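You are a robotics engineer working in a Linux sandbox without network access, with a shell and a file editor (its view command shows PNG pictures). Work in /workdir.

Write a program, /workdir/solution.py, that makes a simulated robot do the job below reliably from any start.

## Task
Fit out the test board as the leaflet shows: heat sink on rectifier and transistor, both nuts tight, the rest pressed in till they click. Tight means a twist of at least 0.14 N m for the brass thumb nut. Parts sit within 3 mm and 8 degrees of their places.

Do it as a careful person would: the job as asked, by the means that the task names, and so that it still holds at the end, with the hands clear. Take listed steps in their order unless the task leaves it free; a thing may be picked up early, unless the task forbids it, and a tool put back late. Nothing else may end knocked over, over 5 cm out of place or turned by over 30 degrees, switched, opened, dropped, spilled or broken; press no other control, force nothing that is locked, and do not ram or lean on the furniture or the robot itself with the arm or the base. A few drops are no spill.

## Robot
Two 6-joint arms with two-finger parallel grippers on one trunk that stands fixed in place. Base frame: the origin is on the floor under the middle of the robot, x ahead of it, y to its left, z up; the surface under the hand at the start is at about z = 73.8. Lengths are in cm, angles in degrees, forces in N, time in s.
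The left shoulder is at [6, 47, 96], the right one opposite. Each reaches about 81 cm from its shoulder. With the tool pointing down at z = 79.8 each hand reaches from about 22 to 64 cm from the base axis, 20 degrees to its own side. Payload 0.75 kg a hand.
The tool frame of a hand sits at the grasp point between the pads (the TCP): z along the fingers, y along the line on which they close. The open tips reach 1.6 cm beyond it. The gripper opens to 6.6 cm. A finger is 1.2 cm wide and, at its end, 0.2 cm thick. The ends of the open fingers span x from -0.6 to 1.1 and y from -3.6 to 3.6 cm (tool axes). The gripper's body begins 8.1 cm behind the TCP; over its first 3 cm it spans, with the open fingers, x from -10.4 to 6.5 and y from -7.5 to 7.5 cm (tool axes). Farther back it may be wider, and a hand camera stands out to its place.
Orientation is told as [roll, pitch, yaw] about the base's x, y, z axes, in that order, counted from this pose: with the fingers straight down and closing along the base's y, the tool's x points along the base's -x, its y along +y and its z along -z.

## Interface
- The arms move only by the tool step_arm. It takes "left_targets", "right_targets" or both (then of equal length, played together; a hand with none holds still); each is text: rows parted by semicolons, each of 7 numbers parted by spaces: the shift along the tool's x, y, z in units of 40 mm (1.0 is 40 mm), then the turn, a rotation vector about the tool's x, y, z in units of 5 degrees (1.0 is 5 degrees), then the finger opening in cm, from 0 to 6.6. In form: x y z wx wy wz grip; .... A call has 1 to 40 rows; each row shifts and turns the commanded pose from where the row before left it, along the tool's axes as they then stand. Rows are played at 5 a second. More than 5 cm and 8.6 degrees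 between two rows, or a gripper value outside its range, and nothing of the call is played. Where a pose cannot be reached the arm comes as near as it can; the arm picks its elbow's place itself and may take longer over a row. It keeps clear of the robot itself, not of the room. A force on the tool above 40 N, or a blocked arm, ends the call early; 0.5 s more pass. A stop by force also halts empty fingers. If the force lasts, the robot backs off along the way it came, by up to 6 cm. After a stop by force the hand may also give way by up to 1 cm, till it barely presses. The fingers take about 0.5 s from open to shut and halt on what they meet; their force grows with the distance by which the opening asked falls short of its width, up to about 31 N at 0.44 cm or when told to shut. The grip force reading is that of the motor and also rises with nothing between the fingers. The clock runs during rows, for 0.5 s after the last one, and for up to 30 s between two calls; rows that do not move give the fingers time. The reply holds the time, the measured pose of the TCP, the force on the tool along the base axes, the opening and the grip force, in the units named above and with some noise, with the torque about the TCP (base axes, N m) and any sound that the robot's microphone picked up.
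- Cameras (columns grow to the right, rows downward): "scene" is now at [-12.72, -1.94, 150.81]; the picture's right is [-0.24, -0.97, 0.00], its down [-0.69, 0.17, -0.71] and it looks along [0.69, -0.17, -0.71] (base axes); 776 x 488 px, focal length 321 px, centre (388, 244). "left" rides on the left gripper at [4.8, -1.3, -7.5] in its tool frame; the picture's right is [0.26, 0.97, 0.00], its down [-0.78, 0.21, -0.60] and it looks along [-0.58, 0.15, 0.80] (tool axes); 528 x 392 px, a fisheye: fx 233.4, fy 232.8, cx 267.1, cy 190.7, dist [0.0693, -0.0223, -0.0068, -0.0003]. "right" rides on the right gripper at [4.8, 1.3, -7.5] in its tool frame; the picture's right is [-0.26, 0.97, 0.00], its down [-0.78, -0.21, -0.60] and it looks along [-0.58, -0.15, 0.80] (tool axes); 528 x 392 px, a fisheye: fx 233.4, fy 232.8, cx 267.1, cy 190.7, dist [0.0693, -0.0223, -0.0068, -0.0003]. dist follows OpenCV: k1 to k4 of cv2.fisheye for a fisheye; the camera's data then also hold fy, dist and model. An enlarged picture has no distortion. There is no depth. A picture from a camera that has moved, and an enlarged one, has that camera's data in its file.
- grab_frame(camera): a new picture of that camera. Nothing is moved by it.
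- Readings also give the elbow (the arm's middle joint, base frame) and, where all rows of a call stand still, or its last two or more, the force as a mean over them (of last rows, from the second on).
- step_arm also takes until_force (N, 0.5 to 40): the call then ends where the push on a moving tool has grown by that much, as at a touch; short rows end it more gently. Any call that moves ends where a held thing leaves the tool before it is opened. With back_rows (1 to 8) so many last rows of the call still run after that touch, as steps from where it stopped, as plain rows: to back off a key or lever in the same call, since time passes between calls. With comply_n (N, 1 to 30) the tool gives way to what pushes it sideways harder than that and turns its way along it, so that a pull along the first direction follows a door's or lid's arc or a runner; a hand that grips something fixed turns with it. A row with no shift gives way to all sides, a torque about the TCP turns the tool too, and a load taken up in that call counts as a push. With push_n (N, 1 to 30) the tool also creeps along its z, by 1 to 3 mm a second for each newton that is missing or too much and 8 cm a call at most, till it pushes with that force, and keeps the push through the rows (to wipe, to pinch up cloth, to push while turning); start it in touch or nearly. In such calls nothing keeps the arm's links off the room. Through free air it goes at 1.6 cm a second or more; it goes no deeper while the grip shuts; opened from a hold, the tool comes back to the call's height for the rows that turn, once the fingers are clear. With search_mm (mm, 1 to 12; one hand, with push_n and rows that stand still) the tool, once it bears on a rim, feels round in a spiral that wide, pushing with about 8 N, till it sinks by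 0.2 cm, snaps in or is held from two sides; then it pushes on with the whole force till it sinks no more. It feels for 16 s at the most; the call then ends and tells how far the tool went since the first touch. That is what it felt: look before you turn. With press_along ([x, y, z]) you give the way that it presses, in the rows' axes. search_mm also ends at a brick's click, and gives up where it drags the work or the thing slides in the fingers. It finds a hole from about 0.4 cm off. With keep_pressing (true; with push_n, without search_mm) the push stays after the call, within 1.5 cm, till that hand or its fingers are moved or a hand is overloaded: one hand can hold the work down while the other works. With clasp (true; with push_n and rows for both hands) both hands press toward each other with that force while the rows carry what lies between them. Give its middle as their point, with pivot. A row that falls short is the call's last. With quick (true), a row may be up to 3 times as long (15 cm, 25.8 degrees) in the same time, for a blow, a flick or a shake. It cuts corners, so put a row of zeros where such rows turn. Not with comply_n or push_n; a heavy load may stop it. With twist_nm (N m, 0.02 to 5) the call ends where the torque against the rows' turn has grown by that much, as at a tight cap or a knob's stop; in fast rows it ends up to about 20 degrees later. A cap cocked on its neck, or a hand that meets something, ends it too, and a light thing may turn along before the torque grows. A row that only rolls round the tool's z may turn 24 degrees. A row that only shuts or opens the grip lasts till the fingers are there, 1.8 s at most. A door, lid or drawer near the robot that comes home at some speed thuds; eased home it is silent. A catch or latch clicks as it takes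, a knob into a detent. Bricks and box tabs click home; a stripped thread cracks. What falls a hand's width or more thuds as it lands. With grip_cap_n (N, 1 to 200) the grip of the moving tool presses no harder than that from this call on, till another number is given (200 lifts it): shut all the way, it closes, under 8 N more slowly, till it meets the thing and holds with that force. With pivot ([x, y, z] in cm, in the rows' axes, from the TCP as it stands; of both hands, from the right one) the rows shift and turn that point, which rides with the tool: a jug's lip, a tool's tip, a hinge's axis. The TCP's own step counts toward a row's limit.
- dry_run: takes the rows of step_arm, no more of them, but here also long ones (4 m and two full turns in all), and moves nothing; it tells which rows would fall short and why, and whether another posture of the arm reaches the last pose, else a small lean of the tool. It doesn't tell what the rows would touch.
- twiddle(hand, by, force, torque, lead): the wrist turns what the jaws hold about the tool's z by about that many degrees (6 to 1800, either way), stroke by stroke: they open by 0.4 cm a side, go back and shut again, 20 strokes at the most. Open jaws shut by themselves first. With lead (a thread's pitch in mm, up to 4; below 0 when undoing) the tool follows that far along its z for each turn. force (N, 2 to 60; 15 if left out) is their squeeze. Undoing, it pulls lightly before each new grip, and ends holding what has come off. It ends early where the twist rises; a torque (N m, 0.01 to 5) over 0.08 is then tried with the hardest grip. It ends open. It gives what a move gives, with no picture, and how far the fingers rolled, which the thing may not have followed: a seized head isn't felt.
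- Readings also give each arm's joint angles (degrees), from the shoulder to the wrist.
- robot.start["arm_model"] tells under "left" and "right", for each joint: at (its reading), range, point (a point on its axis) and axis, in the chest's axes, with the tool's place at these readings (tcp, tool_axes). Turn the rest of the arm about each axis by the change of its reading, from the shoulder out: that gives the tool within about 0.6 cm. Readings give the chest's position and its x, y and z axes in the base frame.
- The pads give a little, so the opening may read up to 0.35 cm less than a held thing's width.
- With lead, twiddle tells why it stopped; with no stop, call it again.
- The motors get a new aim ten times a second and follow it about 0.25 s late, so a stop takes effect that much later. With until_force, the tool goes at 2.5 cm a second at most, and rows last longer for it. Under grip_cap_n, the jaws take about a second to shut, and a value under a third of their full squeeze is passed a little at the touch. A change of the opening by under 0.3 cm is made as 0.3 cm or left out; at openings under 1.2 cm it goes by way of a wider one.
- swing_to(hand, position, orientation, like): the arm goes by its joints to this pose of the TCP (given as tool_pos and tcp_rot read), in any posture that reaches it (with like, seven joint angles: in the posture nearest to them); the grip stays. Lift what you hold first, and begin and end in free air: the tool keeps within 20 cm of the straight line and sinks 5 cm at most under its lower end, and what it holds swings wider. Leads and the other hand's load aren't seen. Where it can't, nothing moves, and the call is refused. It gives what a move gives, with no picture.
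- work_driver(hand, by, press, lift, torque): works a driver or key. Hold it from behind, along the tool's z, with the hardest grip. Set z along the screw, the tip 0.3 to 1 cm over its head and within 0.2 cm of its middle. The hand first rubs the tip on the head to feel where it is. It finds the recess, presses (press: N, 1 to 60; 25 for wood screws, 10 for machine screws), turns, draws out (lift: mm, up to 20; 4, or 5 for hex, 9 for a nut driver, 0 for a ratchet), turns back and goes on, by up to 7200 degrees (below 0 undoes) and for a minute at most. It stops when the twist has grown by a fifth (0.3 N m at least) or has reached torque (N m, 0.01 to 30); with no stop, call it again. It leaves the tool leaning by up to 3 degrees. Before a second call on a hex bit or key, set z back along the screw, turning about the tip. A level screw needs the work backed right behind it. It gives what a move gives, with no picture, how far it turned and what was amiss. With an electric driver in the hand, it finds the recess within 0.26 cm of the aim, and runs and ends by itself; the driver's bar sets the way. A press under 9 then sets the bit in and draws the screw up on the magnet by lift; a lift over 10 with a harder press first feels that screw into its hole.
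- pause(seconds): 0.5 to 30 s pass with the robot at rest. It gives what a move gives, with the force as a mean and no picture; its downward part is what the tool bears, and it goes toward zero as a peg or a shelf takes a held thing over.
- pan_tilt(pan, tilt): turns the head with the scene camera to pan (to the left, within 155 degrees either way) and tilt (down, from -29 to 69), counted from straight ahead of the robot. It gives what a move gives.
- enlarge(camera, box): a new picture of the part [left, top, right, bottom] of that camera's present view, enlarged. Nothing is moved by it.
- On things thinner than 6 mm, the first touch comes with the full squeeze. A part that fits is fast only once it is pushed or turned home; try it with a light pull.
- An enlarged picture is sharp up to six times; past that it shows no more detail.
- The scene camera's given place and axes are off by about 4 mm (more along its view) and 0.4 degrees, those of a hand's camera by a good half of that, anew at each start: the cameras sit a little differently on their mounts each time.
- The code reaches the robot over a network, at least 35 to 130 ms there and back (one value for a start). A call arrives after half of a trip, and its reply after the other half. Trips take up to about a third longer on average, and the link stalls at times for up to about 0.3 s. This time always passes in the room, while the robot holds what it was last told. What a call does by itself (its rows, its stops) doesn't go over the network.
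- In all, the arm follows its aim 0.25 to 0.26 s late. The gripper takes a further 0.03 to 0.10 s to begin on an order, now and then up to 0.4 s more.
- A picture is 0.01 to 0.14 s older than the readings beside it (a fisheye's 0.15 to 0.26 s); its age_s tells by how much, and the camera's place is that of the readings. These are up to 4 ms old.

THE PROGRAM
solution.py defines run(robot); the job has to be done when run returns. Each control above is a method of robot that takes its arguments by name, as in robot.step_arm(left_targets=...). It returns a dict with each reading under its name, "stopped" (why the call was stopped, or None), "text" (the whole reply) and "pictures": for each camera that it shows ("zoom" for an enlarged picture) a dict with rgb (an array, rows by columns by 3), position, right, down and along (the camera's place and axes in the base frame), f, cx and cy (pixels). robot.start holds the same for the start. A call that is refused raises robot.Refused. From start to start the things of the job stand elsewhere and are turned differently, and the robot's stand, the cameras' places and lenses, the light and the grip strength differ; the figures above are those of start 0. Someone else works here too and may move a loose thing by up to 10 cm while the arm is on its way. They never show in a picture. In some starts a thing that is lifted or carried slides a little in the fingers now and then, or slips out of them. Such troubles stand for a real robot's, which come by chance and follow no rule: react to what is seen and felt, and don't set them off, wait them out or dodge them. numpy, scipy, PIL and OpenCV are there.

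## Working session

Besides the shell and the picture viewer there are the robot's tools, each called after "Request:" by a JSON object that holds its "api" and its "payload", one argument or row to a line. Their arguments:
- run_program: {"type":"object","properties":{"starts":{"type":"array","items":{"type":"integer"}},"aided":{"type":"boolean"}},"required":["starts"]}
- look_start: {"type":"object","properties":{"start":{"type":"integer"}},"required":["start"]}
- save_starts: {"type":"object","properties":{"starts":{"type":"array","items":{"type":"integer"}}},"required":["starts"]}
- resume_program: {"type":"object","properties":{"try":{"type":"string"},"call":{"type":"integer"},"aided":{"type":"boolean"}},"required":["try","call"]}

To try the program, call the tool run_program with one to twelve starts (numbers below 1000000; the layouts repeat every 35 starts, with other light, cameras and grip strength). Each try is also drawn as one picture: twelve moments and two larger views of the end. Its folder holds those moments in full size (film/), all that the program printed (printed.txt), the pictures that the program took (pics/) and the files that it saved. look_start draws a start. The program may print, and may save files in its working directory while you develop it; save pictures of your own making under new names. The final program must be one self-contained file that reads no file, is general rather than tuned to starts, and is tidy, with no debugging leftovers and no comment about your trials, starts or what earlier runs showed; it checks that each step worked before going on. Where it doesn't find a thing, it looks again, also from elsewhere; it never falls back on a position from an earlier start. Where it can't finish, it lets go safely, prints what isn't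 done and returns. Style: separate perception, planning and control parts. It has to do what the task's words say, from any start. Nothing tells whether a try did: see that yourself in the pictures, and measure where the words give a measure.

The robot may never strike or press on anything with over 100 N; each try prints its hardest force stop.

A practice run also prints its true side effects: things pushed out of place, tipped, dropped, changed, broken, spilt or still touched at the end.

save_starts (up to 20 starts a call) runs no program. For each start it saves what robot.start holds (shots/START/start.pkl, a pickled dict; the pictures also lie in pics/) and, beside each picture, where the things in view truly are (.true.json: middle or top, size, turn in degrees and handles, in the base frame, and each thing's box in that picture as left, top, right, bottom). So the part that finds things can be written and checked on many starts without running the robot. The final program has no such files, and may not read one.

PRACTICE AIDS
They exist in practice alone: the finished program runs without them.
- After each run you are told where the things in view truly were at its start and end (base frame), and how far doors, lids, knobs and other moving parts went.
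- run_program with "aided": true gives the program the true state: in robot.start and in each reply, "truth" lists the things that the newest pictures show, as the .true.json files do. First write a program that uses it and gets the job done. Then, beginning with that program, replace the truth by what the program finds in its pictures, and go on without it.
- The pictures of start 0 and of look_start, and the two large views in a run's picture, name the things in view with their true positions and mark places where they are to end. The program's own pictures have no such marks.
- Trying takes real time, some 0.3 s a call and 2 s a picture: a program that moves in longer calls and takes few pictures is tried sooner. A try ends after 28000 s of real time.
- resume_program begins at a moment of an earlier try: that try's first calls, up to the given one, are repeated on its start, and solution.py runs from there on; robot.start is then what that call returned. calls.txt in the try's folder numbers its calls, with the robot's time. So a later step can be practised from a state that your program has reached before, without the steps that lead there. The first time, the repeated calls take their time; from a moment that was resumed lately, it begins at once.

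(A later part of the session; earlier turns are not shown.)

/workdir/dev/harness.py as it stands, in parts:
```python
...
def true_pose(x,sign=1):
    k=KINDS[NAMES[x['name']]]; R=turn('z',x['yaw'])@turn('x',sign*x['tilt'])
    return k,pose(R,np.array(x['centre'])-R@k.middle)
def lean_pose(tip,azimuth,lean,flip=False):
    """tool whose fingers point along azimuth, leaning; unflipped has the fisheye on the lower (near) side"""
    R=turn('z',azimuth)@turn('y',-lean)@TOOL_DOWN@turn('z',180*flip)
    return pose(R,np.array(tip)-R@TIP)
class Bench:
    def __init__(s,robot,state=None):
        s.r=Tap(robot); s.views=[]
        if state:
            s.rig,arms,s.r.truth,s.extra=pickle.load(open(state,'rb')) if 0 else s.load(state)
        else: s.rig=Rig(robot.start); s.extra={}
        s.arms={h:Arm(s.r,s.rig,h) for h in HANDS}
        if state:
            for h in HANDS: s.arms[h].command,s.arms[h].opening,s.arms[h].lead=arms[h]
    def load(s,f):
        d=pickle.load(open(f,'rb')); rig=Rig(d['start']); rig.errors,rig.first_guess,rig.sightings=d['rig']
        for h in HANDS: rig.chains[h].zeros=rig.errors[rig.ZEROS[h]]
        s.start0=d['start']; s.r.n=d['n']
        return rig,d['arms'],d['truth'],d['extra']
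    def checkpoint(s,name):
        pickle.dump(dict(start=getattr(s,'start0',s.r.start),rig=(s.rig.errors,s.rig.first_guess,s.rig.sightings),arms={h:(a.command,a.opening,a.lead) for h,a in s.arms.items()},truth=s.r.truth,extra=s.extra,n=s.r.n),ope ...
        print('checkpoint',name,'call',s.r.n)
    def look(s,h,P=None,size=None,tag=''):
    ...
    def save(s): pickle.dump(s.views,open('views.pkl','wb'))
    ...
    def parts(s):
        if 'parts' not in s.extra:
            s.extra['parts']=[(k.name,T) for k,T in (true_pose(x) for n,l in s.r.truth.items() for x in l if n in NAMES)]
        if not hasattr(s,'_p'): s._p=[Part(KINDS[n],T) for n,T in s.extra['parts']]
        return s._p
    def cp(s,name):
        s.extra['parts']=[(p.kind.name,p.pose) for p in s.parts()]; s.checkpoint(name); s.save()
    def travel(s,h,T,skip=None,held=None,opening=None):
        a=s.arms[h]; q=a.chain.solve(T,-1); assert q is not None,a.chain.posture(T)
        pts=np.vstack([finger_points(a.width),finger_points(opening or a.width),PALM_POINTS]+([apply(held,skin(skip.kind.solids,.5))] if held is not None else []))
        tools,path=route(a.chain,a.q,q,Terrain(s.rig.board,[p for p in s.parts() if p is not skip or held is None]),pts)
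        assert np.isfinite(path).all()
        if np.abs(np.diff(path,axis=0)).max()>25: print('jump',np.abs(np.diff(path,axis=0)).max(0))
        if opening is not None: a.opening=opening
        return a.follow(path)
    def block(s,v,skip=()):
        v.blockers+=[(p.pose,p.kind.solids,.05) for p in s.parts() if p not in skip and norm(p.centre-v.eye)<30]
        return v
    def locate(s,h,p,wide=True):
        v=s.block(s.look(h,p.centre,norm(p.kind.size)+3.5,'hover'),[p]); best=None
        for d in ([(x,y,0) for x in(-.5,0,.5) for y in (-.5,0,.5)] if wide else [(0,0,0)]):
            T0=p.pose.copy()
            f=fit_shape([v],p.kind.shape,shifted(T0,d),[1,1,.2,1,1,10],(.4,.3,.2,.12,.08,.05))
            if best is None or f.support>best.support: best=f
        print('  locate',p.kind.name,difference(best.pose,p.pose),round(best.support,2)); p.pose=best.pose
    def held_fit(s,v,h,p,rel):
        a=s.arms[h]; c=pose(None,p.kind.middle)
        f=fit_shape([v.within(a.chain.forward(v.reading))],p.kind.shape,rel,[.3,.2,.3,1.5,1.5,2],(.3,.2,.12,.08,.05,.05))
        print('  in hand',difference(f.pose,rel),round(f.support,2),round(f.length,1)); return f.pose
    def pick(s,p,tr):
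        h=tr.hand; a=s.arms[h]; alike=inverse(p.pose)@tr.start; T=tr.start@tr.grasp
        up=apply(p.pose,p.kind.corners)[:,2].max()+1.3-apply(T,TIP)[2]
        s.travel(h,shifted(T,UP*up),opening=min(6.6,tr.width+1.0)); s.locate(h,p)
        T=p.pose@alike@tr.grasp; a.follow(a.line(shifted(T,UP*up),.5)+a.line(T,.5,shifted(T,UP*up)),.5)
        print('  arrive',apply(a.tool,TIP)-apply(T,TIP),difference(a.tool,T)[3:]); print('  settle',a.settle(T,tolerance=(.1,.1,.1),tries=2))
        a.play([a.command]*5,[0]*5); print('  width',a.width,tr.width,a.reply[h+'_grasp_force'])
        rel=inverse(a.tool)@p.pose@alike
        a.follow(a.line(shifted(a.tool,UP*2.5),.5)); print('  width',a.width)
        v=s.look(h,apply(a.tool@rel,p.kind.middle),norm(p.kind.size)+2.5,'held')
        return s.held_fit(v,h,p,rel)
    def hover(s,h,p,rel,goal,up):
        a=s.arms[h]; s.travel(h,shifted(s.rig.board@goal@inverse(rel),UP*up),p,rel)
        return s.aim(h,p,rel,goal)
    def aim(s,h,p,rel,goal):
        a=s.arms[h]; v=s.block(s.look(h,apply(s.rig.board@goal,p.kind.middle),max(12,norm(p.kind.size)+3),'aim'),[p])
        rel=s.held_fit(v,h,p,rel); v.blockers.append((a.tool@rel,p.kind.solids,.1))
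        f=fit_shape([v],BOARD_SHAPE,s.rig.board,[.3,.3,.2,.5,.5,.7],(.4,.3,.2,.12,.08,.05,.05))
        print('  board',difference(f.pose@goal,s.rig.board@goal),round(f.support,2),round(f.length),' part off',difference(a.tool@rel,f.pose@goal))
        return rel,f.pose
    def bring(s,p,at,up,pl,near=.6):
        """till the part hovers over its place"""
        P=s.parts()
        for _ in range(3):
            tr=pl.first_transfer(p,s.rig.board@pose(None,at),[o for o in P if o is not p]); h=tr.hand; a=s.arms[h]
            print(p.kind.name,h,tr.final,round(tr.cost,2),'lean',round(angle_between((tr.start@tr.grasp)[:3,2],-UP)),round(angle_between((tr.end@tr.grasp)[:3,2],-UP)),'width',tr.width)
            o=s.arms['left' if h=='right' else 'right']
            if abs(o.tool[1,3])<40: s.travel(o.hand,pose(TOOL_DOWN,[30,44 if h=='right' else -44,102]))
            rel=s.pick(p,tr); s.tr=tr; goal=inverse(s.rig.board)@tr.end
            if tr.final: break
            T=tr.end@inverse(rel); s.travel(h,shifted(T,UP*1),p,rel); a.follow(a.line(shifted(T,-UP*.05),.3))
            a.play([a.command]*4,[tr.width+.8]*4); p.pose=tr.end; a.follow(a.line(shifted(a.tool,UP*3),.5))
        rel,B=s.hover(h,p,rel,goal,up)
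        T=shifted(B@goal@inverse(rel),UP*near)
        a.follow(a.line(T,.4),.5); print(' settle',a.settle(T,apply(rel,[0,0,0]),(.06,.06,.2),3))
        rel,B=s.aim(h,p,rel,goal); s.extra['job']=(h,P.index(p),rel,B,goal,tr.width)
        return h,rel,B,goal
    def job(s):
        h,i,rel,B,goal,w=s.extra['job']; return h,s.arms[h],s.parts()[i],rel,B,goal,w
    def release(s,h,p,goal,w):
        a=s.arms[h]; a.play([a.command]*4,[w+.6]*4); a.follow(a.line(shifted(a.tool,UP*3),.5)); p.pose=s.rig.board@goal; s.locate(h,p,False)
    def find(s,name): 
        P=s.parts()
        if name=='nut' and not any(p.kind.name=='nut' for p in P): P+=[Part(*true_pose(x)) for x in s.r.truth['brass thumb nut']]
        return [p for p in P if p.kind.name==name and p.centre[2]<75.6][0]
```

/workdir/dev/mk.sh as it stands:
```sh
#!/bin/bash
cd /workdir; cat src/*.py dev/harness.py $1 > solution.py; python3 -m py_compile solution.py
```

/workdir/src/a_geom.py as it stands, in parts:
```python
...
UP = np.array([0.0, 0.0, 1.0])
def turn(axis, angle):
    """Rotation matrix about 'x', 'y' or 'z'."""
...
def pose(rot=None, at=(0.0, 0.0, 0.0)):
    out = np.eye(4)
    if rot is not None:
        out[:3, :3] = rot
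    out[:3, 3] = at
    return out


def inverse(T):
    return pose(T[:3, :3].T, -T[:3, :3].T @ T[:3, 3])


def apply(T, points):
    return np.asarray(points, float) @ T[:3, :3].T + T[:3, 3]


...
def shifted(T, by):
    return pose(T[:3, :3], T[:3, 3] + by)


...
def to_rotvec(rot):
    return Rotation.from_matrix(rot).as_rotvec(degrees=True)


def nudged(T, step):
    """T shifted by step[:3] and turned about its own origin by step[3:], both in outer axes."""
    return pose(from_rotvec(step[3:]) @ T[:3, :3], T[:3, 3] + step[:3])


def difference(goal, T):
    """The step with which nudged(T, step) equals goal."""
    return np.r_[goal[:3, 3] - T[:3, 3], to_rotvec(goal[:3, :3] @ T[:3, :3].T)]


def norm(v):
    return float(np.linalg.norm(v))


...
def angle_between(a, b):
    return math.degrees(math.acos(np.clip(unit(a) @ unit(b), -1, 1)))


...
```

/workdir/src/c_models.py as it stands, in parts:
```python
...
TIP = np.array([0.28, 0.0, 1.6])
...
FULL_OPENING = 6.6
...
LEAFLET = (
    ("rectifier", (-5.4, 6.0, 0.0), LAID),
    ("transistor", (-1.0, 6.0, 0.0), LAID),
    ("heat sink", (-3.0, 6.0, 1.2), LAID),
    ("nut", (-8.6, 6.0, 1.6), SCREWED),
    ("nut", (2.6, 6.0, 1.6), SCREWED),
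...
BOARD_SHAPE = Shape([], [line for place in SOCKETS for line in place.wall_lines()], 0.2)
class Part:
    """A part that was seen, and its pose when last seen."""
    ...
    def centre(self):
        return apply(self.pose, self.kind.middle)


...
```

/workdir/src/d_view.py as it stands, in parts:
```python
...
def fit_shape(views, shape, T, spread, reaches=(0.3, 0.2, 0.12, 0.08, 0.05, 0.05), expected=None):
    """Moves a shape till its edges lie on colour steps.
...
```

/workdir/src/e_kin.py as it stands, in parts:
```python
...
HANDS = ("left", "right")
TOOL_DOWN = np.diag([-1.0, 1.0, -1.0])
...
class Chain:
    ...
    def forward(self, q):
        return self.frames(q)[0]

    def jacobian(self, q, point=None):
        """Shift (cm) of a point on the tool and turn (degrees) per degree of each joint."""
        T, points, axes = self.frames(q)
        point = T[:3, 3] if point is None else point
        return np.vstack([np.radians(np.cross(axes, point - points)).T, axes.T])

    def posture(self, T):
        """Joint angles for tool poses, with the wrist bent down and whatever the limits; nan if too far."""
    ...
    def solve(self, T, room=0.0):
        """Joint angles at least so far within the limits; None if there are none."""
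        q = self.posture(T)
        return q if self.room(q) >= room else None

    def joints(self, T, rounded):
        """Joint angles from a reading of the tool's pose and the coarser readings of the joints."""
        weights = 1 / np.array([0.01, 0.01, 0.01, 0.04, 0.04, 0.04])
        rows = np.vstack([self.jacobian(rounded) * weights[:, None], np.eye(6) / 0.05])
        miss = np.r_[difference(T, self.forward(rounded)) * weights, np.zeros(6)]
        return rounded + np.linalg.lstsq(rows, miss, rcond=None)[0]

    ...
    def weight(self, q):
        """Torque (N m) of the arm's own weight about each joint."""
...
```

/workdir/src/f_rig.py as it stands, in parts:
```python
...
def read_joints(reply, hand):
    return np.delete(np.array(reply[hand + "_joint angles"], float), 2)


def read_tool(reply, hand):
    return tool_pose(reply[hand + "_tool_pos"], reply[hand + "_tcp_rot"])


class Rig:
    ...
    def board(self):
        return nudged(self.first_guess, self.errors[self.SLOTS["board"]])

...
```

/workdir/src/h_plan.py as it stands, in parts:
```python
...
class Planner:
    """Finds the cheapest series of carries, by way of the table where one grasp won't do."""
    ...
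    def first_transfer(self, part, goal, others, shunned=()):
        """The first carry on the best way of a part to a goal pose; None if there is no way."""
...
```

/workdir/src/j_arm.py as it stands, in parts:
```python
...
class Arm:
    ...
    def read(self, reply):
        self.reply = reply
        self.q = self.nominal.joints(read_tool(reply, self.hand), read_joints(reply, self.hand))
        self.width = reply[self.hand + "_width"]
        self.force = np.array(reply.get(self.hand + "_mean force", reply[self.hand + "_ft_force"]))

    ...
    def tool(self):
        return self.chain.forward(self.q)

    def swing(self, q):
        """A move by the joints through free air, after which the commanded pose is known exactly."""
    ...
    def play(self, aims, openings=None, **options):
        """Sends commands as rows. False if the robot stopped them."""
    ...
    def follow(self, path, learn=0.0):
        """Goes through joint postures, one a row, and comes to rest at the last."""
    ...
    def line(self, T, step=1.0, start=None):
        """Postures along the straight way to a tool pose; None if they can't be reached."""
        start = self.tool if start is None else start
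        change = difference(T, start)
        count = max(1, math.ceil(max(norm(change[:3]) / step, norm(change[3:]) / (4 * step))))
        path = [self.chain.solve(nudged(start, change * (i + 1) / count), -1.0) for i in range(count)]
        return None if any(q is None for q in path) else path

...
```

Request:
{"api": "resume_program", "payload": {
  "try": "runs/012_start14",
  "call": 38,
  "aided": true
}}

```text
start 14: the program crashed; ended at 257 s after 62 calls; force stops 0; side effects: tb sink is still touched; picture: runs/014_start14/film.png
truly, at the start (base frame, cm): bridge rectifier middle [28.7, -30.6, 74.4], turned 1.0 degrees; power transistor middle [39.7, 23.4, 74.4], turned -58.0 degrees; long heat sink middle [29.3, -8.2, 75.0], turned -107.0 degrees; choke coil middle [41.0, -36.5, 74.7], turned -5.0 degrees; black box capacitor middle [36.7, -14.9, 74.6], turned 19.0 degrees; black box capacitor middle [24.0, 24.5, 74.6], turned -116.0 degrees; grey box capacitor middle [34.9, -29.0, 74.9], turned 171.0 degrees; small transformer middle [30.4, -21.1, 75.1], turned 116.0 degrees; yellow box capacitor middle [36.0, 17.7, 74.4], turned 108.0 degrees; plug-in relay middle [28.2, -45.4, 74.5], turned 35.0 degrees; blue can capacitor middle [31.1, 26.3, 74.6], turned 51.0 degrees; blue can capacitor middle [43.7, -19.3, 74.6], turned -171.0 degrees; purple can capacitor middle [32.0, 13.7, 74.4], turned 118.0 degrees; fuse carrier middle [46.6, -41.6, 74.1], turned -107.0 degrees; control card middle [35.7, -46.5, 73.9], turned -59.0 degrees; round buzzer middle [35.2, -24.6, 74.5], turned 2.0 degrees
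truly, at the end (base frame, cm): bridge rectifier middle [49.5, 5.6, 76.4], turned 92.0 degrees; power transistor middle [49.6, 1.2, 76.4], turned -92.0 degrees; long heat sink middle [29.6, -8.5, 77.5], turned -107.0 degrees; choke coil middle [41.0, -36.5, 74.7], turned -5.0 degrees; black box capacitor middle [36.7, -14.9, 74.6], turned 19.0 degrees; black box capacitor middle [24.0, 24.5, 74.6], turned -116.0 degrees; grey box capacitor middle [34.9, -29.0, 74.9], turned 171.0 degrees; small transformer middle [30.4, -21.1, 75.1], turned 116.0 degrees; yellow box capacitor middle [36.0, 17.7, 74.4], turned 108.0 degrees; plug-in relay middle [28.2, -45.4, 74.5], turned 35.0 degrees; blue can capacitor middle [31.1, 26.3, 74.6], turned 51.0 degrees; blue can capacitor middle [43.7, -19.3, 74.6], turned -171.0 degrees; purple can capacitor middle [32.0, 13.7, 74.4], turned 118.0 degrees; fuse carrier middle [46.6, -41.6, 74.1], turned -107.0 degrees; control card middle [35.7, -46.5, 73.9], turned -59.0 degrees; round buzzer middle [35.2, -24.6, 74.5], turned 2.0 degrees
 settle 1.2969711479062604
  width 2.7 2.8 33.1
  width 2.7
  in hand [ 0.05  0.04 -0.07 -0.25 -0.07 -0.26] 0.97 8.5
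  in hand [ 0.03 -0.08  0.07  0.08  0.07  0.04] 0.96 8.0
  board [ 0.03  0.04 -0.01  0.21  0.07  0.01] 0.93 21  part off [ 0.01  0.    1.85 -0.35 -0.1  -0.14]
 settle 4.1374893935009345
  in hand [ 0.13 -0.   -0.21 -0.51 -0.01 -0.06] 0.98 8.3
  board [ 0.02  0.04  0.    0.28  0.05 -0.06] 0.91 21  part off [ 0.27 -0.18  0.96 -1.04 -0.18  0.11]
 down [ 0.08  0.04  0.38  0.03 -0.15 -0.02] [-3.1  3.7  0.5]
  locate rectifier [ 0.24  0.15  0.67 -0.3  -0.54  0.79] 0.98
transistor left True 1.99 lean 20 20 width 2.4
  locate transistor [ 0.37 -0.41 -0.03 -0.44  0.69  0.04] 0.99
  arrive [-0.23  0.25 -0.13] [0.51 0.35 0.02]
  settle 3.1498505275470716
  width 2.28 2.4 32.7
  width 2.28
  in hand [-0.07  0.02 -0.06 -0.12 -0.06 -0.06] 1.0 7.9
  in hand [-0.04 -0.    0.07  1.03  0.83  0.32] 0.99 7.9
  board [-0.04 -0.02 -0.01  0.07 -0.27  0.03] 0.91 23  part off [ 0.09  0.08  1.85 -1.08 -1.05 -0.09]
 settle 5.251291147211158
  in hand [-0.    0.01  0.05  0.24  0.46  0.16] 0.86 7.9
  board [-0.03  0.03 -0.04  0.06 -0.43  0.06] 0.92 26  part off [ 0.27 -0.15  0.84 -0.92 -0.45 -0.06]
 down [ 0.21 -0.12  0.19 -0.46 -0.36  0.28] [ 9.8 -7.2  2.3]
  locate transistor [ 0.1   0.    0.42  0.13 -0.56 -0.01] 0.89
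heat sink left True 1.62 lean 15 15 width 3.6
  locate heat sink [ 0.52  0.54 -0.01  0.23 -0.46  0.35] 0.72
  arrive [ 0.05  0.09 -0.11] [-0.07 -0.06 -0.  ]
  settle 1.2803871383410088
  width 3.53 3.6 33.4
  width 3.53
  in hand [ 0.04 -0.06 -0.08  3.97  0.82  0.58] 0.67 118.9
Traceback (most recent call last):
  File "solution.py", line 1262, in run
    h,rel,B,goal=b.bring(p,at,2.2 if big else 1.8,pl,1.6 if big else .6); a=b.arms[h]
                 ~~~~~~~^^^^^^^^^^^^^^^^^^^^^^^^^^^^^^^^^^^^^^^^^^^^^^^^
  File "solution.py", line 1244, in bring
    rel,B=s.hover(h,p,rel,goal,up)
          ~~~~~~~^^^^^^^^^^^^^^^^^
  File "solution.py", line 1224, in hover
    a=s.arms[h]; s.travel(h,shifted(s.rig.board@goal@inverse(rel),UP*up),p,rel)
                 ~~~~~~~~^^^^^^^^^^^^^^^^^^^^^^^^^^^^^^^^^^^^^^^^^^^^^^^^^^^^^^
  File "solution.py", line 1194, in travel
    assert np.isfinite(path).all()
           ~~~~~~~~~~~~~~~~~~~~~^^
AssertionError
```

```bash
cd /workdir && cat >> dev/harness.py <<'E'
    def feel(s,h,force,mm,rows=2,**kw):
        a=s.arms[h]; t=a.reply['clock']
        down=a.tool[:3,:3].T@-UP
        o=dict(search_mm=mm) if mm else {}
        r=s.r.step_arm(**{h+'_targets':';'.join(['0 0 0 0 0 0 %.2f'%a.opening]*rows)},push_n=force,press_along=down.tolist(),**o,**kw); a.read(r); a.command=a.q.copy()
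        return r['clock']-t
E
cat > dev/e9.py <<'E'
def run(robot):
    b=Bench(robot,'/workdir/runs/013_start14/tran.pkl'); h='left'; a=b.arms[h]; p=b.find('transistor')
    goal=pose(None,LEAFLET[1][1]); goal=min((goal@k for k in p.kind.alike),key=lambda g:abs((b.rig.board@g)[:3,0]@a.tool[:3,0]-1))
    best=None
    for k in p.kind.alike:
        g=pose(None,LEAFLET[1][1])@k; rel=inverse(a.tool)@shifted(b.rig.board@g,UP*.5); break
    goal=g; rel,B=b.aim(h,p,rel,goal); T=B@goal@inverse(rel)
    for off in ((.25,0),(0,.3),(-.3,-.2),(.3,-.3),(0,0)):
        a.follow(a.line(shifted(T,[*off,1.2]),.4)+a.line(shifted(T,[*off,.5]),.2,shifted(T,[*off,1.2])))
        print('start',difference(a.tool@rel,B@goal))
        t=b.feel(h,10,5); print('  end',difference(a.tool@rel,B@goal),a.force,round(t,1))
        U=a.tool; r=b.r.step_arm(left_targets='0 0 0 0 0 0 0;0 0 0 0 0 0 0'); a.read(r); print('  rest',difference(a.tool,U),a.force)
        a.play([a.chain.solve(shifted(U,UP*z)) for z in (.7,1.5,2.2,3)]); print('  lift',difference(a.tool,U))
        a.swing(a.q); rel,B=b.aim(h,p,rel,goal); T=B@goal@inverse(rel)
    b.save()
E
dev/mk.sh dev/e9.py
```

```text
(no output)
```

Request:
{"api": "resume_program", "payload": {
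  "try": "runs/013_start14",
  "call": 70
}}

```text
start 14: the program ran to its end; ended at 304 s after 31 calls; force stops 0; side effects: tb switch is still touched; picture: runs/015_start14/film.png
truly, at the start (base frame, cm): bridge rectifier middle [28.7, -30.6, 74.4], turned 1.0 degrees; power transistor middle [39.7, 23.4, 74.4], turned -58.0 degrees; long heat sink middle [29.3, -8.2, 75.0], turned -107.0 degrees; choke coil middle [41.0, -36.5, 74.7], turned -5.0 degrees; black box capacitor middle [36.7, -14.9, 74.6], turned 19.0 degrees; black box capacitor middle [24.0, 24.5, 74.6], turned -116.0 degrees; grey box capacitor middle [34.9, -29.0, 74.9], turned 171.0 degrees; small transformer middle [30.4, -21.1, 75.1], turned 116.0 degrees; yellow box capacitor middle [36.0, 17.7, 74.4], turned 108.0 degrees; plug-in relay middle [28.2, -45.4, 74.5], turned 35.0 degrees; blue can capacitor middle [31.1, 26.3, 74.6], turned 51.0 degrees; blue can capacitor middle [43.7, -19.3, 74.6], turned -171.0 degrees; purple can capacitor middle [32.0, 13.7, 74.4], turned 118.0 degrees; fuse carrier middle [46.6, -41.6, 74.1], turned -107.0 degrees; control card middle [35.7, -46.5, 73.9], turned -59.0 degrees; round buzzer middle [35.2, -24.6, 74.5], turned 2.0 degrees
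truly, at the end (base frame, cm): bridge rectifier middle [26.0, 0.2, 74.4], turned -89.0 degrees; power transistor middle [49.1, 1.7, 77.0], turned -90.0 degrees; long heat sink middle [29.3, -8.2, 75.0], turned -107.0 degrees; choke coil middle [41.0, -36.5, 74.7], turned -5.0 degrees; black box capacitor middle [36.7, -14.9, 74.6], turned 19.0 degrees; black box capacitor middle [24.0, 24.5, 74.6], turned -116.0 degrees; grey box capacitor middle [34.9, -29.0, 74.9], turned 171.0 degrees; small transformer middle [30.4, -21.1, 75.1], turned 116.0 degrees; yellow box capacitor middle [36.0, 17.7, 74.4], turned 108.0 degrees; plug-in relay middle [28.2, -45.4, 74.5], turned 35.0 degrees; blue can capacitor middle [31.1, 26.3, 74.6], turned 51.0 degrees; blue can capacitor middle [43.7, -19.3, 74.6], turned -171.0 degrees; purple can capacitor middle [32.0, 13.7, 74.4], turned 118.0 degrees; fuse carrier middle [46.6, -41.6, 74.1], turned -107.0 degrees; control card middle [35.7, -46.5, 73.9], turned -59.0 degrees; round buzzer middle [35.2, -24.6, 74.5], turned 2.0 degrees
  in hand [ 0.05  0.07 -0.24  0.34 -0.12 -0.02] 0.91 9.4
  board [-0.01  0.    0.01 -0.01 -0.45  0.07] 0.97 32  part off [-0.07  0.03  0.74  0.14  0.14  0.06]
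start [ 0.01 -0.04  0.48  0.14  0.57 -0.29]
  [73 step_arm]  the left tool went since the first touch: [-0.65, 0.33, -0.26]
  end [-0.02 -0.15  0.25 -2.83 -2.12  1.25] [ 0.68 -0.02  9.19] 18.0
  rest [-0.   -0.01  0.   -0.01 -0.   -0.  ] [ 8.37 -4.64  8.79]
  lift [-0.17  0.56  0.53  1.54  0.54 -0.07]
  in hand [-0.18  0.05  0.25 -0.44  0.31  1.87] 0.83 8.1
  board [-0.02 -0.04  0.01  0.08 -0.32  0.04] 0.95 36  part off [-0.21  0.58  0.51 -1.58 -1.98 -0.77]
start [-0.1   0.34  0.33  0.15 -0.04 -0.19]
  [79 step_arm]  the left tool went since the first touch: [-0.05, 0.38, -0.3]
  end [-0.04  0.03 -0.04 -2.61 -2.29  0.97] [-1.74  0.84  9.08] 18.1
  rest [ 0.01  0.04 -0.01  0.06  0.08  0.04] [-1.88  1.92  9.26]
  lift [-0.1   0.49  0.37  1.43  0.84 -0.66]
  in hand [ 0.02 -0.03 -0.07 -0.59  0.06  1.21] 0.84 8.6
  board [-0.02 -0.    0.02  0.12 -0.27  0.06] 0.92 36  part off [-0.15  0.56  0.42 -1.2  -1.29 -1.04]
start [-0.32 -0.3   0.74 -0.28 -0.06 -0.09]
  [85 step_arm]  the left tool went since the first touch: [-0.05, 0.42, -0.29]
  end [ 0.04 -0.2  -0.03 -2.56 -2.55  0.95] [-1.62  1.18  9.06] 18.2
  rest [-0.    0.   -0.02  0.    0.    0.  ] [-2.79  3.82 11.01]
  lift [-0.12  0.6   0.26  1.49  0.72 -0.5 ]
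  in hand [ 0.09  0.02 -0.06  0.08  0.45  1.1 ] 0.9 8.5
  board [-0.02 -0.   -0.01  0.07 -0.34  0.06] 0.94 35  part off [-0.1   0.39  0.36 -1.38 -2.29 -0.66]
start [-0.05 -0.25  0.22  0.25  0.3  -0.19]
  [91 step_arm]  the left tool went since the first touch: [-0.05, 0.21, -0.13]
  end [-0.02 -0.55  0.03 -2.67 -1.62 -0.43] [-2.26  0.38  9.1 ] 18.0
  rest [ 0.01  0.04  0.   -0.01 -0.11 -0.04] [ 11.21 -11.11   6.95]
  lift [-0.06  1.    0.45  1.79  0.84 -0.42]
  in hand [0.04 0.02 0.06 0.52 0.48 0.39] 0.9 8.3
  board [-0.01  0.01  0.    0.09 -0.4   0.05] 0.92 36  part off [-0.01  0.52  0.61 -1.26 -1.53 -0.9 ]
start [-0.03  0.07  0.52 -0.09 -0.09 -0.11]
  [97 step_arm]  the left tool went since the first touch: [-0.03, 0.37, -0.46]
  end [-0.08  0.07 -0.36 -1.62 -1.28 -3.79] [-2.84 -0.46  9.24] 18.2
  rest [-0.    0.    0.01 -0.04  0.02  0.11] [ 6.58 -7.32  6.94]
  lift [-0.28  0.48  0.77  1.36  1.1   0.3 ]
  in hand [ 0.04 -0.01 -0.08  0.68  0.38 -1.06] 0.93 8.2
  board [ 0.03 -0.03  0.04 -0.   -0.47  0.08] 0.94 35  part off [-0.44  0.78  0.54 -0.32 -0.12 -2.29]
```

```bash
cd /workdir && cat > dev/e10.py <<'E'
def run(robot):
    b=Bench(robot,'/workdir/runs/012_start14/cal2.pkl'); rng=np.random.default_rng(0); log=[]
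    for h,sg in (('left',1),('right',-1)):
        a=b.arms[h]
        for d,lean,da in ((45,0,0),(58,20,60),(66,45,0),(60,45,-45),(50,45,90)):
            az=-sg*58; P=a.chain.shoulder*[1,1,0]+turn('z',az)@[d,0,83]; T=lean_pose(P,az+sg*da,lean,lean<40 and d>50)
            q=a.chain.solve(T,2)
            if q is None: T=lean_pose(P,az+sg*da,lean,True); q=a.chain.solve(T,2)
            if q is None: print('skip',d,lean,da); continue
            b.travel(h,shifted(T,UP))
            for k in range(10):
                s=rng.choice([-1,1],6); amp=np.array([.4,.6,.6,.6,.6,.8]); mode=k%2
                path=[q-s*amp*f for f in (1,1,1,.8,.6,.4,.2,0)]
                aims=[]; last=a.q; way=np.zeros(6)
                for x in path:
                    way=np.where(np.abs(x-last)>.012,np.sign(x-last),way); aims.append(a.aim(x,way)); last=x
                a.play(aims+aims[-1:]*2+([a.aim(q)] if mode else []))
                q1=a.q.copy(); t=a.reply['clock']
                a.play([a.command]*5); log.append((h,q,s,mode,aims[-1],q1,a.q.copy(),a.chain.weight(q),a.chain.jacobian(q,apply(T,TIP))))
        b.travel(h,pose(TOOL_DOWN,[30,44*sg,102]))
    pickle.dump(log,open('log.pkl','wb'))
E
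dev/mk.sh dev/e10.py
```

```text
(no output)
```

Request:
{"api": "resume_program", "payload": {
  "try": "runs/012_start14",
  "call": 38
}}

```text
start 14: the program ran to its end; ended at 635 s after 214 calls; force stops 0; side effects: none; picture: runs/016_start14/film.png
truly, at the start (base frame, cm): bridge rectifier middle [28.7, -30.6, 74.4], turned 1.0 degrees; power transistor middle [39.7, 23.4, 74.4], turned -58.0 degrees; long heat sink middle [29.3, -8.2, 75.0], turned -107.0 degrees; choke coil middle [41.0, -36.5, 74.7], turned -5.0 degrees; black box capacitor middle [36.7, -14.9, 74.6], turned 19.0 degrees; black box capacitor middle [24.0, 24.5, 74.6], turned -116.0 degrees; grey box capacitor middle [34.9, -29.0, 74.9], turned 171.0 degrees; small transformer middle [30.4, -21.1, 75.1], turned 116.0 degrees; yellow box capacitor middle [36.0, 17.7, 74.4], turned 108.0 degrees; plug-in relay middle [28.2, -45.4, 74.5], turned 35.0 degrees; blue can capacitor middle [31.1, 26.3, 74.6], turned 51.0 degrees; blue can capacitor middle [43.7, -19.3, 74.6], turned -171.0 degrees; purple can capacitor middle [32.0, 13.7, 74.4], turned 118.0 degrees; fuse carrier middle [46.6, -41.6, 74.1], turned -107.0 degrees; control card middle [35.7, -46.5, 73.9], turned -59.0 degrees; round buzzer middle [35.2, -24.6, 74.5], turned 2.0 degrees
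truly, at the end (base frame, cm): bridge rectifier middle [28.7, -30.6, 74.4], turned 1.0 degrees; power transistor middle [39.7, 23.4, 74.4], turned -58.0 degrees; long heat sink middle [29.3, -8.2, 75.0], turned -107.0 degrees; choke coil middle [41.0, -36.5, 74.7], turned -5.0 degrees; black box capacitor middle [36.7, -14.9, 74.6], turned 19.0 degrees; black box capacitor middle [24.0, 24.5, 74.6], turned -116.0 degrees; grey box capacitor middle [34.9, -29.0, 74.9], turned 171.0 degrees; small transformer middle [30.4, -21.1, 75.1], turned 116.0 degrees; yellow box capacitor middle [36.0, 17.7, 74.4], turned 108.0 degrees; plug-in relay middle [28.2, -45.4, 74.5], turned 35.0 degrees; blue can capacitor middle [31.1, 26.3, 74.6], turned 51.0 degrees; blue can capacitor middle [43.7, -19.3, 74.6], turned -171.0 degrees; purple can capacitor middle [32.0, 13.7, 74.4], turned 118.0 degrees; fuse carrier middle [46.6, -41.6, 74.1], turned -107.0 degrees; control card middle [35.7, -46.5, 73.9], turned -59.0 degrees; round buzzer middle [35.2, -24.6, 74.5], turned 2.0 degrees
```

```bash
cd /workdir; python3 - <<'E'
exec(open('/workdir/dev/lib.py').read())
np.set_printoptions(precision=2)
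L=pickle.load(open(sorted(glob.glob('runs/*/log.pkl'))[-1],'rb'))
for i in range(0,len(L),10):
    G=L[i:i+10]; h,q=G[0][:2]; print(h,q.round(0),'w',G[0][7])
    E=np.array([g[5]-g[1] for g in G]); S=np.array([g[2] for g in G]); E2=np.array([g[6]-g[5] for g in G]); M=np.array([g[3] for g in G])
    X=[np.linalg.lstsq(np.c_[np.ones(10),S[:,j]],E[:,j],rcond=None)[0] for j in range(6)]; X=np.array(X).T
    R=E-X[0]-S*X[1]
    print('  bias',X[0],'over',X[1],'sd',R.std(0)*1.12,'creep',(E2*S)[M==0].mean(0),(E2*S)[M==1].mean(0))
    J=G[0][8]; print('  tip rms',np.sqrt(((E@J.T)**2).mean(0))[:3],'resid',(R@J.T).std(0)*1.12)
E
```

```text
left [58. 28. 92. -2. 61. -1.] w [ 0.    6.93  3.12 -0.    0.14 -0.  ]
  bias [-0.03 -0.06 -0.01  0.01  0.08 -0.05] over [-0.07  0.06 -0.05  0.06  0.1   0.01] sd [0.07 0.09 0.11 0.11 0.12 0.11] creep [ 0.01  0.04  0.04  0.   -0.    0.02] [ 0.01 -0.01  0.01  0.01 -0.09 -0.01]
  tip rms [0.08 0.09 0.07] resid [0.06 0.05 0.04 0.12 0.09 0.09]
left [  65.   47.   61.  -22.   67. -107.] w [0.   8.43 3.33 0.09 0.03 0.  ]
  bias [-0.09 -0.15  0.25  0.17  0.03 -0.09] over [-0.1  -0.07  0.04 -0.01  0.08  0.04] sd [0.07 0.11 0.21 0.11 0.21 0.13] creep [0.02 0.04 0.02 0.   0.   0.01] [ 0.   -0.01 -0.   -0.03  0.02 -0.01]
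  tip rms [0.09 0.19 0.06] resid [0.05 0.11 0.07 0.2  0.14 0.13]
left [58. 43. 77. -2. 16. -1.] w [ 0.    8.48  3.56 -0.    0.58 -0.  ]
  bias [-0.08  0.04 -0.06  0.1   0.03 -0.1 ] over [-0.05 -0.12  0.01  0.39  0.19  0.01] sd [0.06 0.12 0.19 0.51 0.2  0.62] creep [ 0.02  0.04  0.04 -0.   -0.01 -0.  ] [ 0.    0.01 -0.02  0.08  0.   -0.02]
  tip rms [0.09 0.1  0.1 ] resid [0.07 0.05 0.1  0.13 0.34 0.26]
left [ 46.  43.  78.  54.  47. -94.] w [ 0.    8.14  3.27 -0.41 -0.03 -0.  ]
  bias [-0.05  0.14 -0.17  0.02  0.06  0.21] over [-0.08 -0.1  -0.07  0.14 -0.11  0.26] sd [0.05 0.16 0.27 0.33 0.19 0.32] creep [ 0.02  0.03  0.04  0.02 -0.01  0.02] [-0.    0.   -0.03 -0.03 -0.05 -0.05]
  tip rms [0.14 0.08 0.12] resid [0.11 0.07 0.15 0.24 0.19 0.16]
left [ 75.  46.  72. -45.  82. 120.] w [ 0.    7.94  2.88  0.49 -0.3   0.  ]
  bias [-0.17  0.2  -0.38  0.    0.23 -0.32] over [-0.11 -0.05  0.14  0.02  0.05  0.15] sd [0.07 0.1  0.17 0.14 0.22 0.1 ] creep [0.04 0.03 0.08 0.07 0.01 0.04] [ 0.   -0.01  0.01 -0.01  0.03  0.01]
  tip rms [0.19 0.09 0.07] resid [0.05 0.1  0.08 0.29 0.14 0.14]
right [58. 28. 92.  0. 60. -0.] w [ 0.    6.93  3.12 -0.    0.14  0.  ]
  bias [ 0.1  -0.19  0.39 -0.07 -0.15  0.16] over [ 0.02  0.1   0.06  0.06 -0.04  0.07] sd [0.05 0.12 0.18 0.11 0.18 0.1 ] creep [0.02 0.02 0.06 0.01 0.01 0.  ] [-0.   -0.01 -0.02 -0.02 -0.04 -0.  ]
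  tip rms [0.14 0.13 0.11] resid [0.06 0.08 0.06 0.15 0.15 0.12]
right [  65.   46.   61.  -20.   66. -106.] w [ 0.    8.43  3.33  0.09  0.03 -0.  ]
  bias [ 0.03 -0.34  0.65 -0.03 -0.05  0.14] over [-0.04 -0.    0.1   0.06 -0.05  0.05] sd [0.06 0.17 0.24 0.19 0.22 0.16] creep [0.02 0.03 0.02 0.   0.01 0.  ] [ 0.01 -0.01  0.   -0.01 -0.03 -0.  ]
  tip rms [0.11 0.22 0.13] resid [0.03 0.07 0.12 0.21 0.16 0.13]
right [58. 43. 77.  0. 15. -0.] w [0.   8.48 3.56 0.   0.58 0.  ]
  bias [ 0.06 -0.26  0.38 -1.09 -0.09  0.96] over [-0.03 -0.    0.05 -0.26 -0.08  0.22] sd [0.08 0.12 0.23 0.7  0.2  0.59] creep [ 0.02  0.03  0.05  0.03  0.02 -0.02] [-0.   -0.   -0.02 -0.11  0.02  0.08]
  tip rms [0.08 0.15 0.13] resid [0.07 0.11 0.13 0.35 0.22 0.24]
right [ 46.  42.  78.  56.  47. -93.] w [ 0.    8.14  3.27 -0.41 -0.03  0.  ]
  bias [ 0.   -0.47  0.63  0.07 -0.29  0.06] over [-0.01 -0.06 -0.06  0.01 -0.08  0.15] sd [0.07 0.09 0.17 0.25 0.19 0.26] creep [0.01 0.03 0.04 0.02 0.02 0.  ] [-0.    0.01 -0.01 -0.03  0.07  0.02]
  tip rms [0.1  0.15 0.13] resid [0.12 0.06 0.12 0.19 0.19 0.18]
right [ 75.  46.  72. -43.  82. 121.] w [ 0.    7.94  2.88  0.49 -0.3   0.  ]
  bias [ 0.07 -0.22  0.28 -0.12  0.24  0.08] over [-0.02  0.01 -0.02 -0.02  0.01  0.06] sd [0.05 0.11 0.18 0.13 0.11 0.17] creep [ 0.01  0.04  0.01  0.    0.03 -0.01] [ 0.01 -0.01  0.02  0.   -0.03 -0.01]
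  tip rms [0.06 0.16 0.14] resid [0.04 0.06 0.05 0.13 0.15 0.15]
```

```bash
cd /workdir && cat > src/j_arm.py <<'E'


# =============================================================================================
# Control: one arm
# =============================================================================================

class Arm:
    """Moves an arm by rows, leading each joint by what friction, weight and a wanted push take away.

    What is still missed at the end of a free move goes into a bias, which holds near that place.
    """

    PLAY = np.array([0.28, 0.77, 0.40, 0.12, 0.13, 0.30])
    SAG = np.array([0.0, 0.16, 0.15, 0.8, 0.5, 0.0])
    GIVE = np.array([1.33, 0.216, 0.252, 5.5, 1.54, 5.5])

    def __init__(self, robot, rig, hand):
        self.robot, self.hand = robot, hand
        self.chain, self.nominal = rig.chains[hand], rig.nominal[hand]
        self.opening = FULL_OPENING
        self.bias, self.doubt = np.zeros(6), 3.0
        self.sounds = []
        self.read(robot.start)
        self.command = self.nominal.forward(self.q)

    def read(self, reply):
        self.reply = reply
        self.q = self.nominal.joints(read_tool(reply, self.hand), read_joints(reply, self.hand))
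        self.width = reply[self.hand + "_width"]
        self.force = np.array(reply[self.hand + "_ft_force"])

    @property
    def tool(self):
        return self.chain.forward(self.q)

    def aim(self, q, way=0.0, load=0.0):
        """The command that takes the joints to q, coming this way (per joint 1, -1, or 0 to rest there)."""
        aim = q + way * self.PLAY - self.SAG * self.chain.weight(q) + self.GIVE * load
        return nudged(self.nominal.forward(np.clip(aim, self.nominal.low, self.nominal.high)), self.bias)

    def swing(self, q):
        """A move by the joints through free air, after which the commanded pose is known exactly."""
        self.bias, self.doubt = np.zeros(6), 3.0
        T = self.aim(q)
        angles = Rotation.from_matrix(T[:3, :3] @ TOOL_DOWN).as_euler("xyz", degrees=True)
        self.read(self.robot.swing_to(hand=self.hand, position=T[:3, 3].tolist(), orientation=angles.tolist(),
                                      like=np.insert(q, 2, 0.0).tolist()))
        self.command = T

    def play(self, aims, openings=None, **options):
        """Sends commanded poses as rows. False if the robot stopped them."""
        openings = [self.opening] * len(aims) if openings is None else openings
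        rows, last = [], self.command
        for aim, opening in zip(aims, openings):
            start, step = last, difference(aim, last)
            count = 1 + int(max(norm(step[:3]) / 4.6, norm(step[3:]) / 8.2))
            for i in range(count):
                between = nudged(start, step * (i + 1) / count)
                relative = inverse(last) @ between
                rows.append((between, np.r_[relative[:3, 3] / 4, to_rotvec(relative[:3, :3]) / 5, opening]))
                last = between
        for first in range(0, len(rows), 40):
            batch = rows[first:first + 40]
            text = ";".join(" ".join("%.5f" % value for value in row) for _, row in batch)
            self.read(self.robot.step_arm(**{self.hand + "_targets": text}, **options))
            self.command, self.opening = batch[-1][0], batch[-1][1][6]
            if self.reply["stopped"]:
                self.command = self.nominal.forward(self.q)
                return False
        return True

    def aims(self, path, loads=None):
        """Commands for joint postures, one a row, each with the torques that the joints are to give."""
        aims, last, way = [], self.q, np.zeros(6)
        for i, q in enumerate(path):
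            moving = np.abs(q - last) > 0.03
            way, last = np.where(moving, np.sign(q - last), way), np.where(moving, q, last)
            aims.append(self.aim(q, way, 0.0 if loads is None else loads[i]))
        return aims

    def follow(self, path, free=True, **options):
        """Goes through joint postures and comes to rest at the last; free tells that it touches nothing there."""
        goal = self.nominal.forward(path[-1])
        change = difference(goal, self.nominal.forward(self.q))
        distance = norm(change[:3]) + norm(change[3:]) / 3
        self.bias *= max(0.0, 1 - distance / 60)
        self.doubt = min(3.0, self.doubt + 0.03 + (distance / 12) ** 2)
        aims = self.aims(path)
        moved = self.play(aims + aims[-1:] * 2 + [self.aim(path[-1])], **options)
        if moved and free:
            gain = self.doubt / (self.doubt + 1)
            self.bias += gain * np.clip(difference(goal, self.nominal.forward(self.q)), -0.6, 0.6)
            self.doubt *= 1 - gain
        return moved

    def line(self, *poses, step=0.5):
        """Postures along straight ways through tool poses."""
        tools, start = [], self.tool
        for T in poses:
            change = difference(T, start)
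            count = max(1, math.ceil(max(norm(change[:3]), norm(change[3:]) / 4) / step))
            tools += [nudged(start, change * (i + 1) / count) for i in range(count)]
            start = T
        return self.chain.posture(np.array(tools))

    def hold(self, rows, opening=None, **options):
        """Rows that stand still, to give the fingers time or to hear what follows."""
        return self.play([self.command] * rows, None if opening is None else [opening] * rows, **options)
E
python3 - <<'E'
s=open('/workdir/dev/harness.py').read()
s=s[:s.index("    def pick(s,p,tr):")]
s=s.replace("for h in HANDS: s.arms[h].command,s.arms[h].opening,s.arms[h].lead=arms[h]","""for h in HANDS:
                a=s.arms[h]; c,a.opening,x=arms[h]; a.command=c if c.ndim==2 else a.nominal.forward(c)
                if c.ndim==2: a.bias,a.doubt=x""").replace("(a.command,a.opening,a.lead)","(a.command,a.opening,(a.bias,a.doubt))")
s+='''    def pick(s,p,tr):
        h=tr.hand; a=s.arms[h]; alike=inverse(p.pose)@tr.start; T=tr.start@tr.grasp
        up=apply(p.pose,p.kind.corners)[:,2].max()+1.3-apply(T,TIP)[2]
        s.travel(h,shifted(T,UP*up),opening=min(6.6,tr.width+1.0)); s.locate(h,p)
        T=p.pose@alike@tr.grasp; a.follow(a.line(shifted(T,UP*up),T))
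        print('  arrive',apply(a.tool,TIP)-apply(T,TIP),difference(a.tool,T)[3:])
        a.hold(5,0); print('  width',a.width,tr.width,a.reply[h+'_grasp_force'])
        rel=inverse(a.tool)@p.pose@alike
        a.follow(a.line(shifted(a.tool,UP*2.5)))
        v=s.look(h,apply(a.tool@rel,p.kind.middle),norm(p.kind.size)+2.5,'held')
        return s.held_fit(v,h,p,rel)
    def hover(s,h,p,rel,goal,up):
        a=s.arms[h]; s.travel(h,shifted(s.rig.board@goal@inverse(rel),UP*up),p,rel)
        return s.aim(h,p,rel,goal)
    def aim(s,h,p,rel,goal):
        a=s.arms[h]; v=s.block(s.look(h,apply(s.rig.board@goal,p.kind.middle),max(10,norm(p.kind.size)+3),'aim'),[p])
        rel=s.held_fit(v,h,p,rel); v.blockers.append((a.tool@rel,p.kind.solids,.1))
        f=fit_shape([v],BOARD_SHAPE,s.rig.board,[.3,.3,.2,.3,.3,.7],(.4,.3,.2,.12,.08,.05,.05))
        print('  board',difference(f.pose@goal,s.rig.board@goal),round(f.support,2),round(f.length),' part off',difference(a.tool@rel,f.pose@goal))
        return rel,f.pose
    def bring(s,p,at,up,pl):
        """till the part hovers over its place"""
        P=s.parts()
        for _ in range(3):
            tr=pl.first_transfer(p,s.rig.board@pose(None,at),[o for o in P if o is not p]); h=tr.hand; a=s.arms[h]
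            print(p.kind.name,h,tr.final,round(tr.cost,2),'lean',round(angle_between((tr.start@tr.grasp)[:3,2],-UP)),round(angle_between((tr.end@tr.grasp)[:3,2],-UP)),'width',tr.width)
            o=s.arms['left' if h=='right' else 'right']
            if abs(o.tool[1,3])<40: s.travel(o.hand,pose(TOOL_DOWN,[30,44 if h=='right' else -44,102]))
            rel=s.pick(p,tr); s.tr=tr; goal=inverse(s.rig.board)@tr.end
            if tr.final: break
            T=tr.end@inverse(rel); s.travel(h,shifted(T,UP*1),p,rel); a.follow(a.line(shifted(T,-UP*.05),step=.3),False)
            a.hold(4,tr.width+.8); p.pose=tr.end; a.follow(a.line(shifted(a.tool,UP*3)))
        rel,B=s.hover(h,p,rel,goal,up)
        s.extra['job']=(h,P.index(p),rel,B,goal,tr.width)
        return h,rel,B,goal
    def job(s):
        h,i,rel,B,goal,w=s.extra['job']; return h,s.arms[h],s.parts()[i],rel,B,goal,w
    def release(s,h,p,goal,w):
        a=s.arms[h]; a.hold(4,w+.6); a.follow(a.line(shifted(a.tool,UP*3))); p.pose=s.rig.board@goal; s.locate(h,p,False)
    def find(s,name): 
        P=s.parts()
        if name=='nut' and not any(p.kind.name=='nut' for p in P): P+=[Part(*true_pose(x)) for x in s.r.truth['brass thumb nut']]
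        return [p for p in P if p.kind.name==name and p.centre[2]<75.6][0]
    def peck(s,h,rel,G,rim,off=(0,0),deep=.4):
        a=s.arms[h]; T=shifted(G@inverse(rel),[*off,0])
        a.follow(a.line(shifted(a.tool,UP*max(0,rim+.3-difference(a.tool@rel,G)[2])),shifted(T,UP*(rim+.4)),step=.4)); e0=difference(a.tool@rel,G)
        a.follow(a.line(shifted(T,UP*(rim+.25)),shifted(T,UP*(rim-deep)),step=.15),False); e=difference(a.tool@rel,G)
        print('   peck',np.round(off,2),'hover',e0[:3],'end',e,'IN' if e[2]<rim-.2 else ''); return e[2]<rim-.2
    def seat(s,h,rel,G,rim):
        for k in range(6):
            if s.peck(h,rel,G,rim): return True
'''
open('/workdir/dev/harness.py','w').write(s)
E
cat > dev/e11.py <<'E'
def run(robot):
    b=Bench(robot,'/workdir/runs/012_start14/cal2.pkl'); pl=Planner(b.rig)
    b.look('scene',b.rig.board[:3,3]+[-14,3,-1],14); b.find('nut')
    for name,at,fix in LEAFLET[:3]:
        p=b.find(name); big=name=='heat sink'
        h,rel,B,goal=b.bring(p,at,2.2 if big else 1.3,pl); a=b.arms[h]; G=B@goal
        if name=='transistor':
            for off in [(x,0) for x in (-.3,-.2,-.1,.1,.2,.3)]+[(0,x) for x in (-.3,-.2,-.1,.1,.2,.3)]: b.peck(h,rel,G,.36,off)
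            rel,B=b.aim(h,p,rel,goal); G=B@goal
        b.seat(h,rel,G,1.4 if big else .36)
        if big: a.follow(a.line(G@inverse(rel),step=.25),False); print(difference(a.tool@rel,G))
        b.release(h,p,goal,b.tr.width)
    b.cp('laid')
    p=b.find('nut'); b.bring(p,LEAFLET[3][1],2.0,pl); b.cp('nut')
E
dev/mk.sh dev/e11.py
```

```text
(no output)
```

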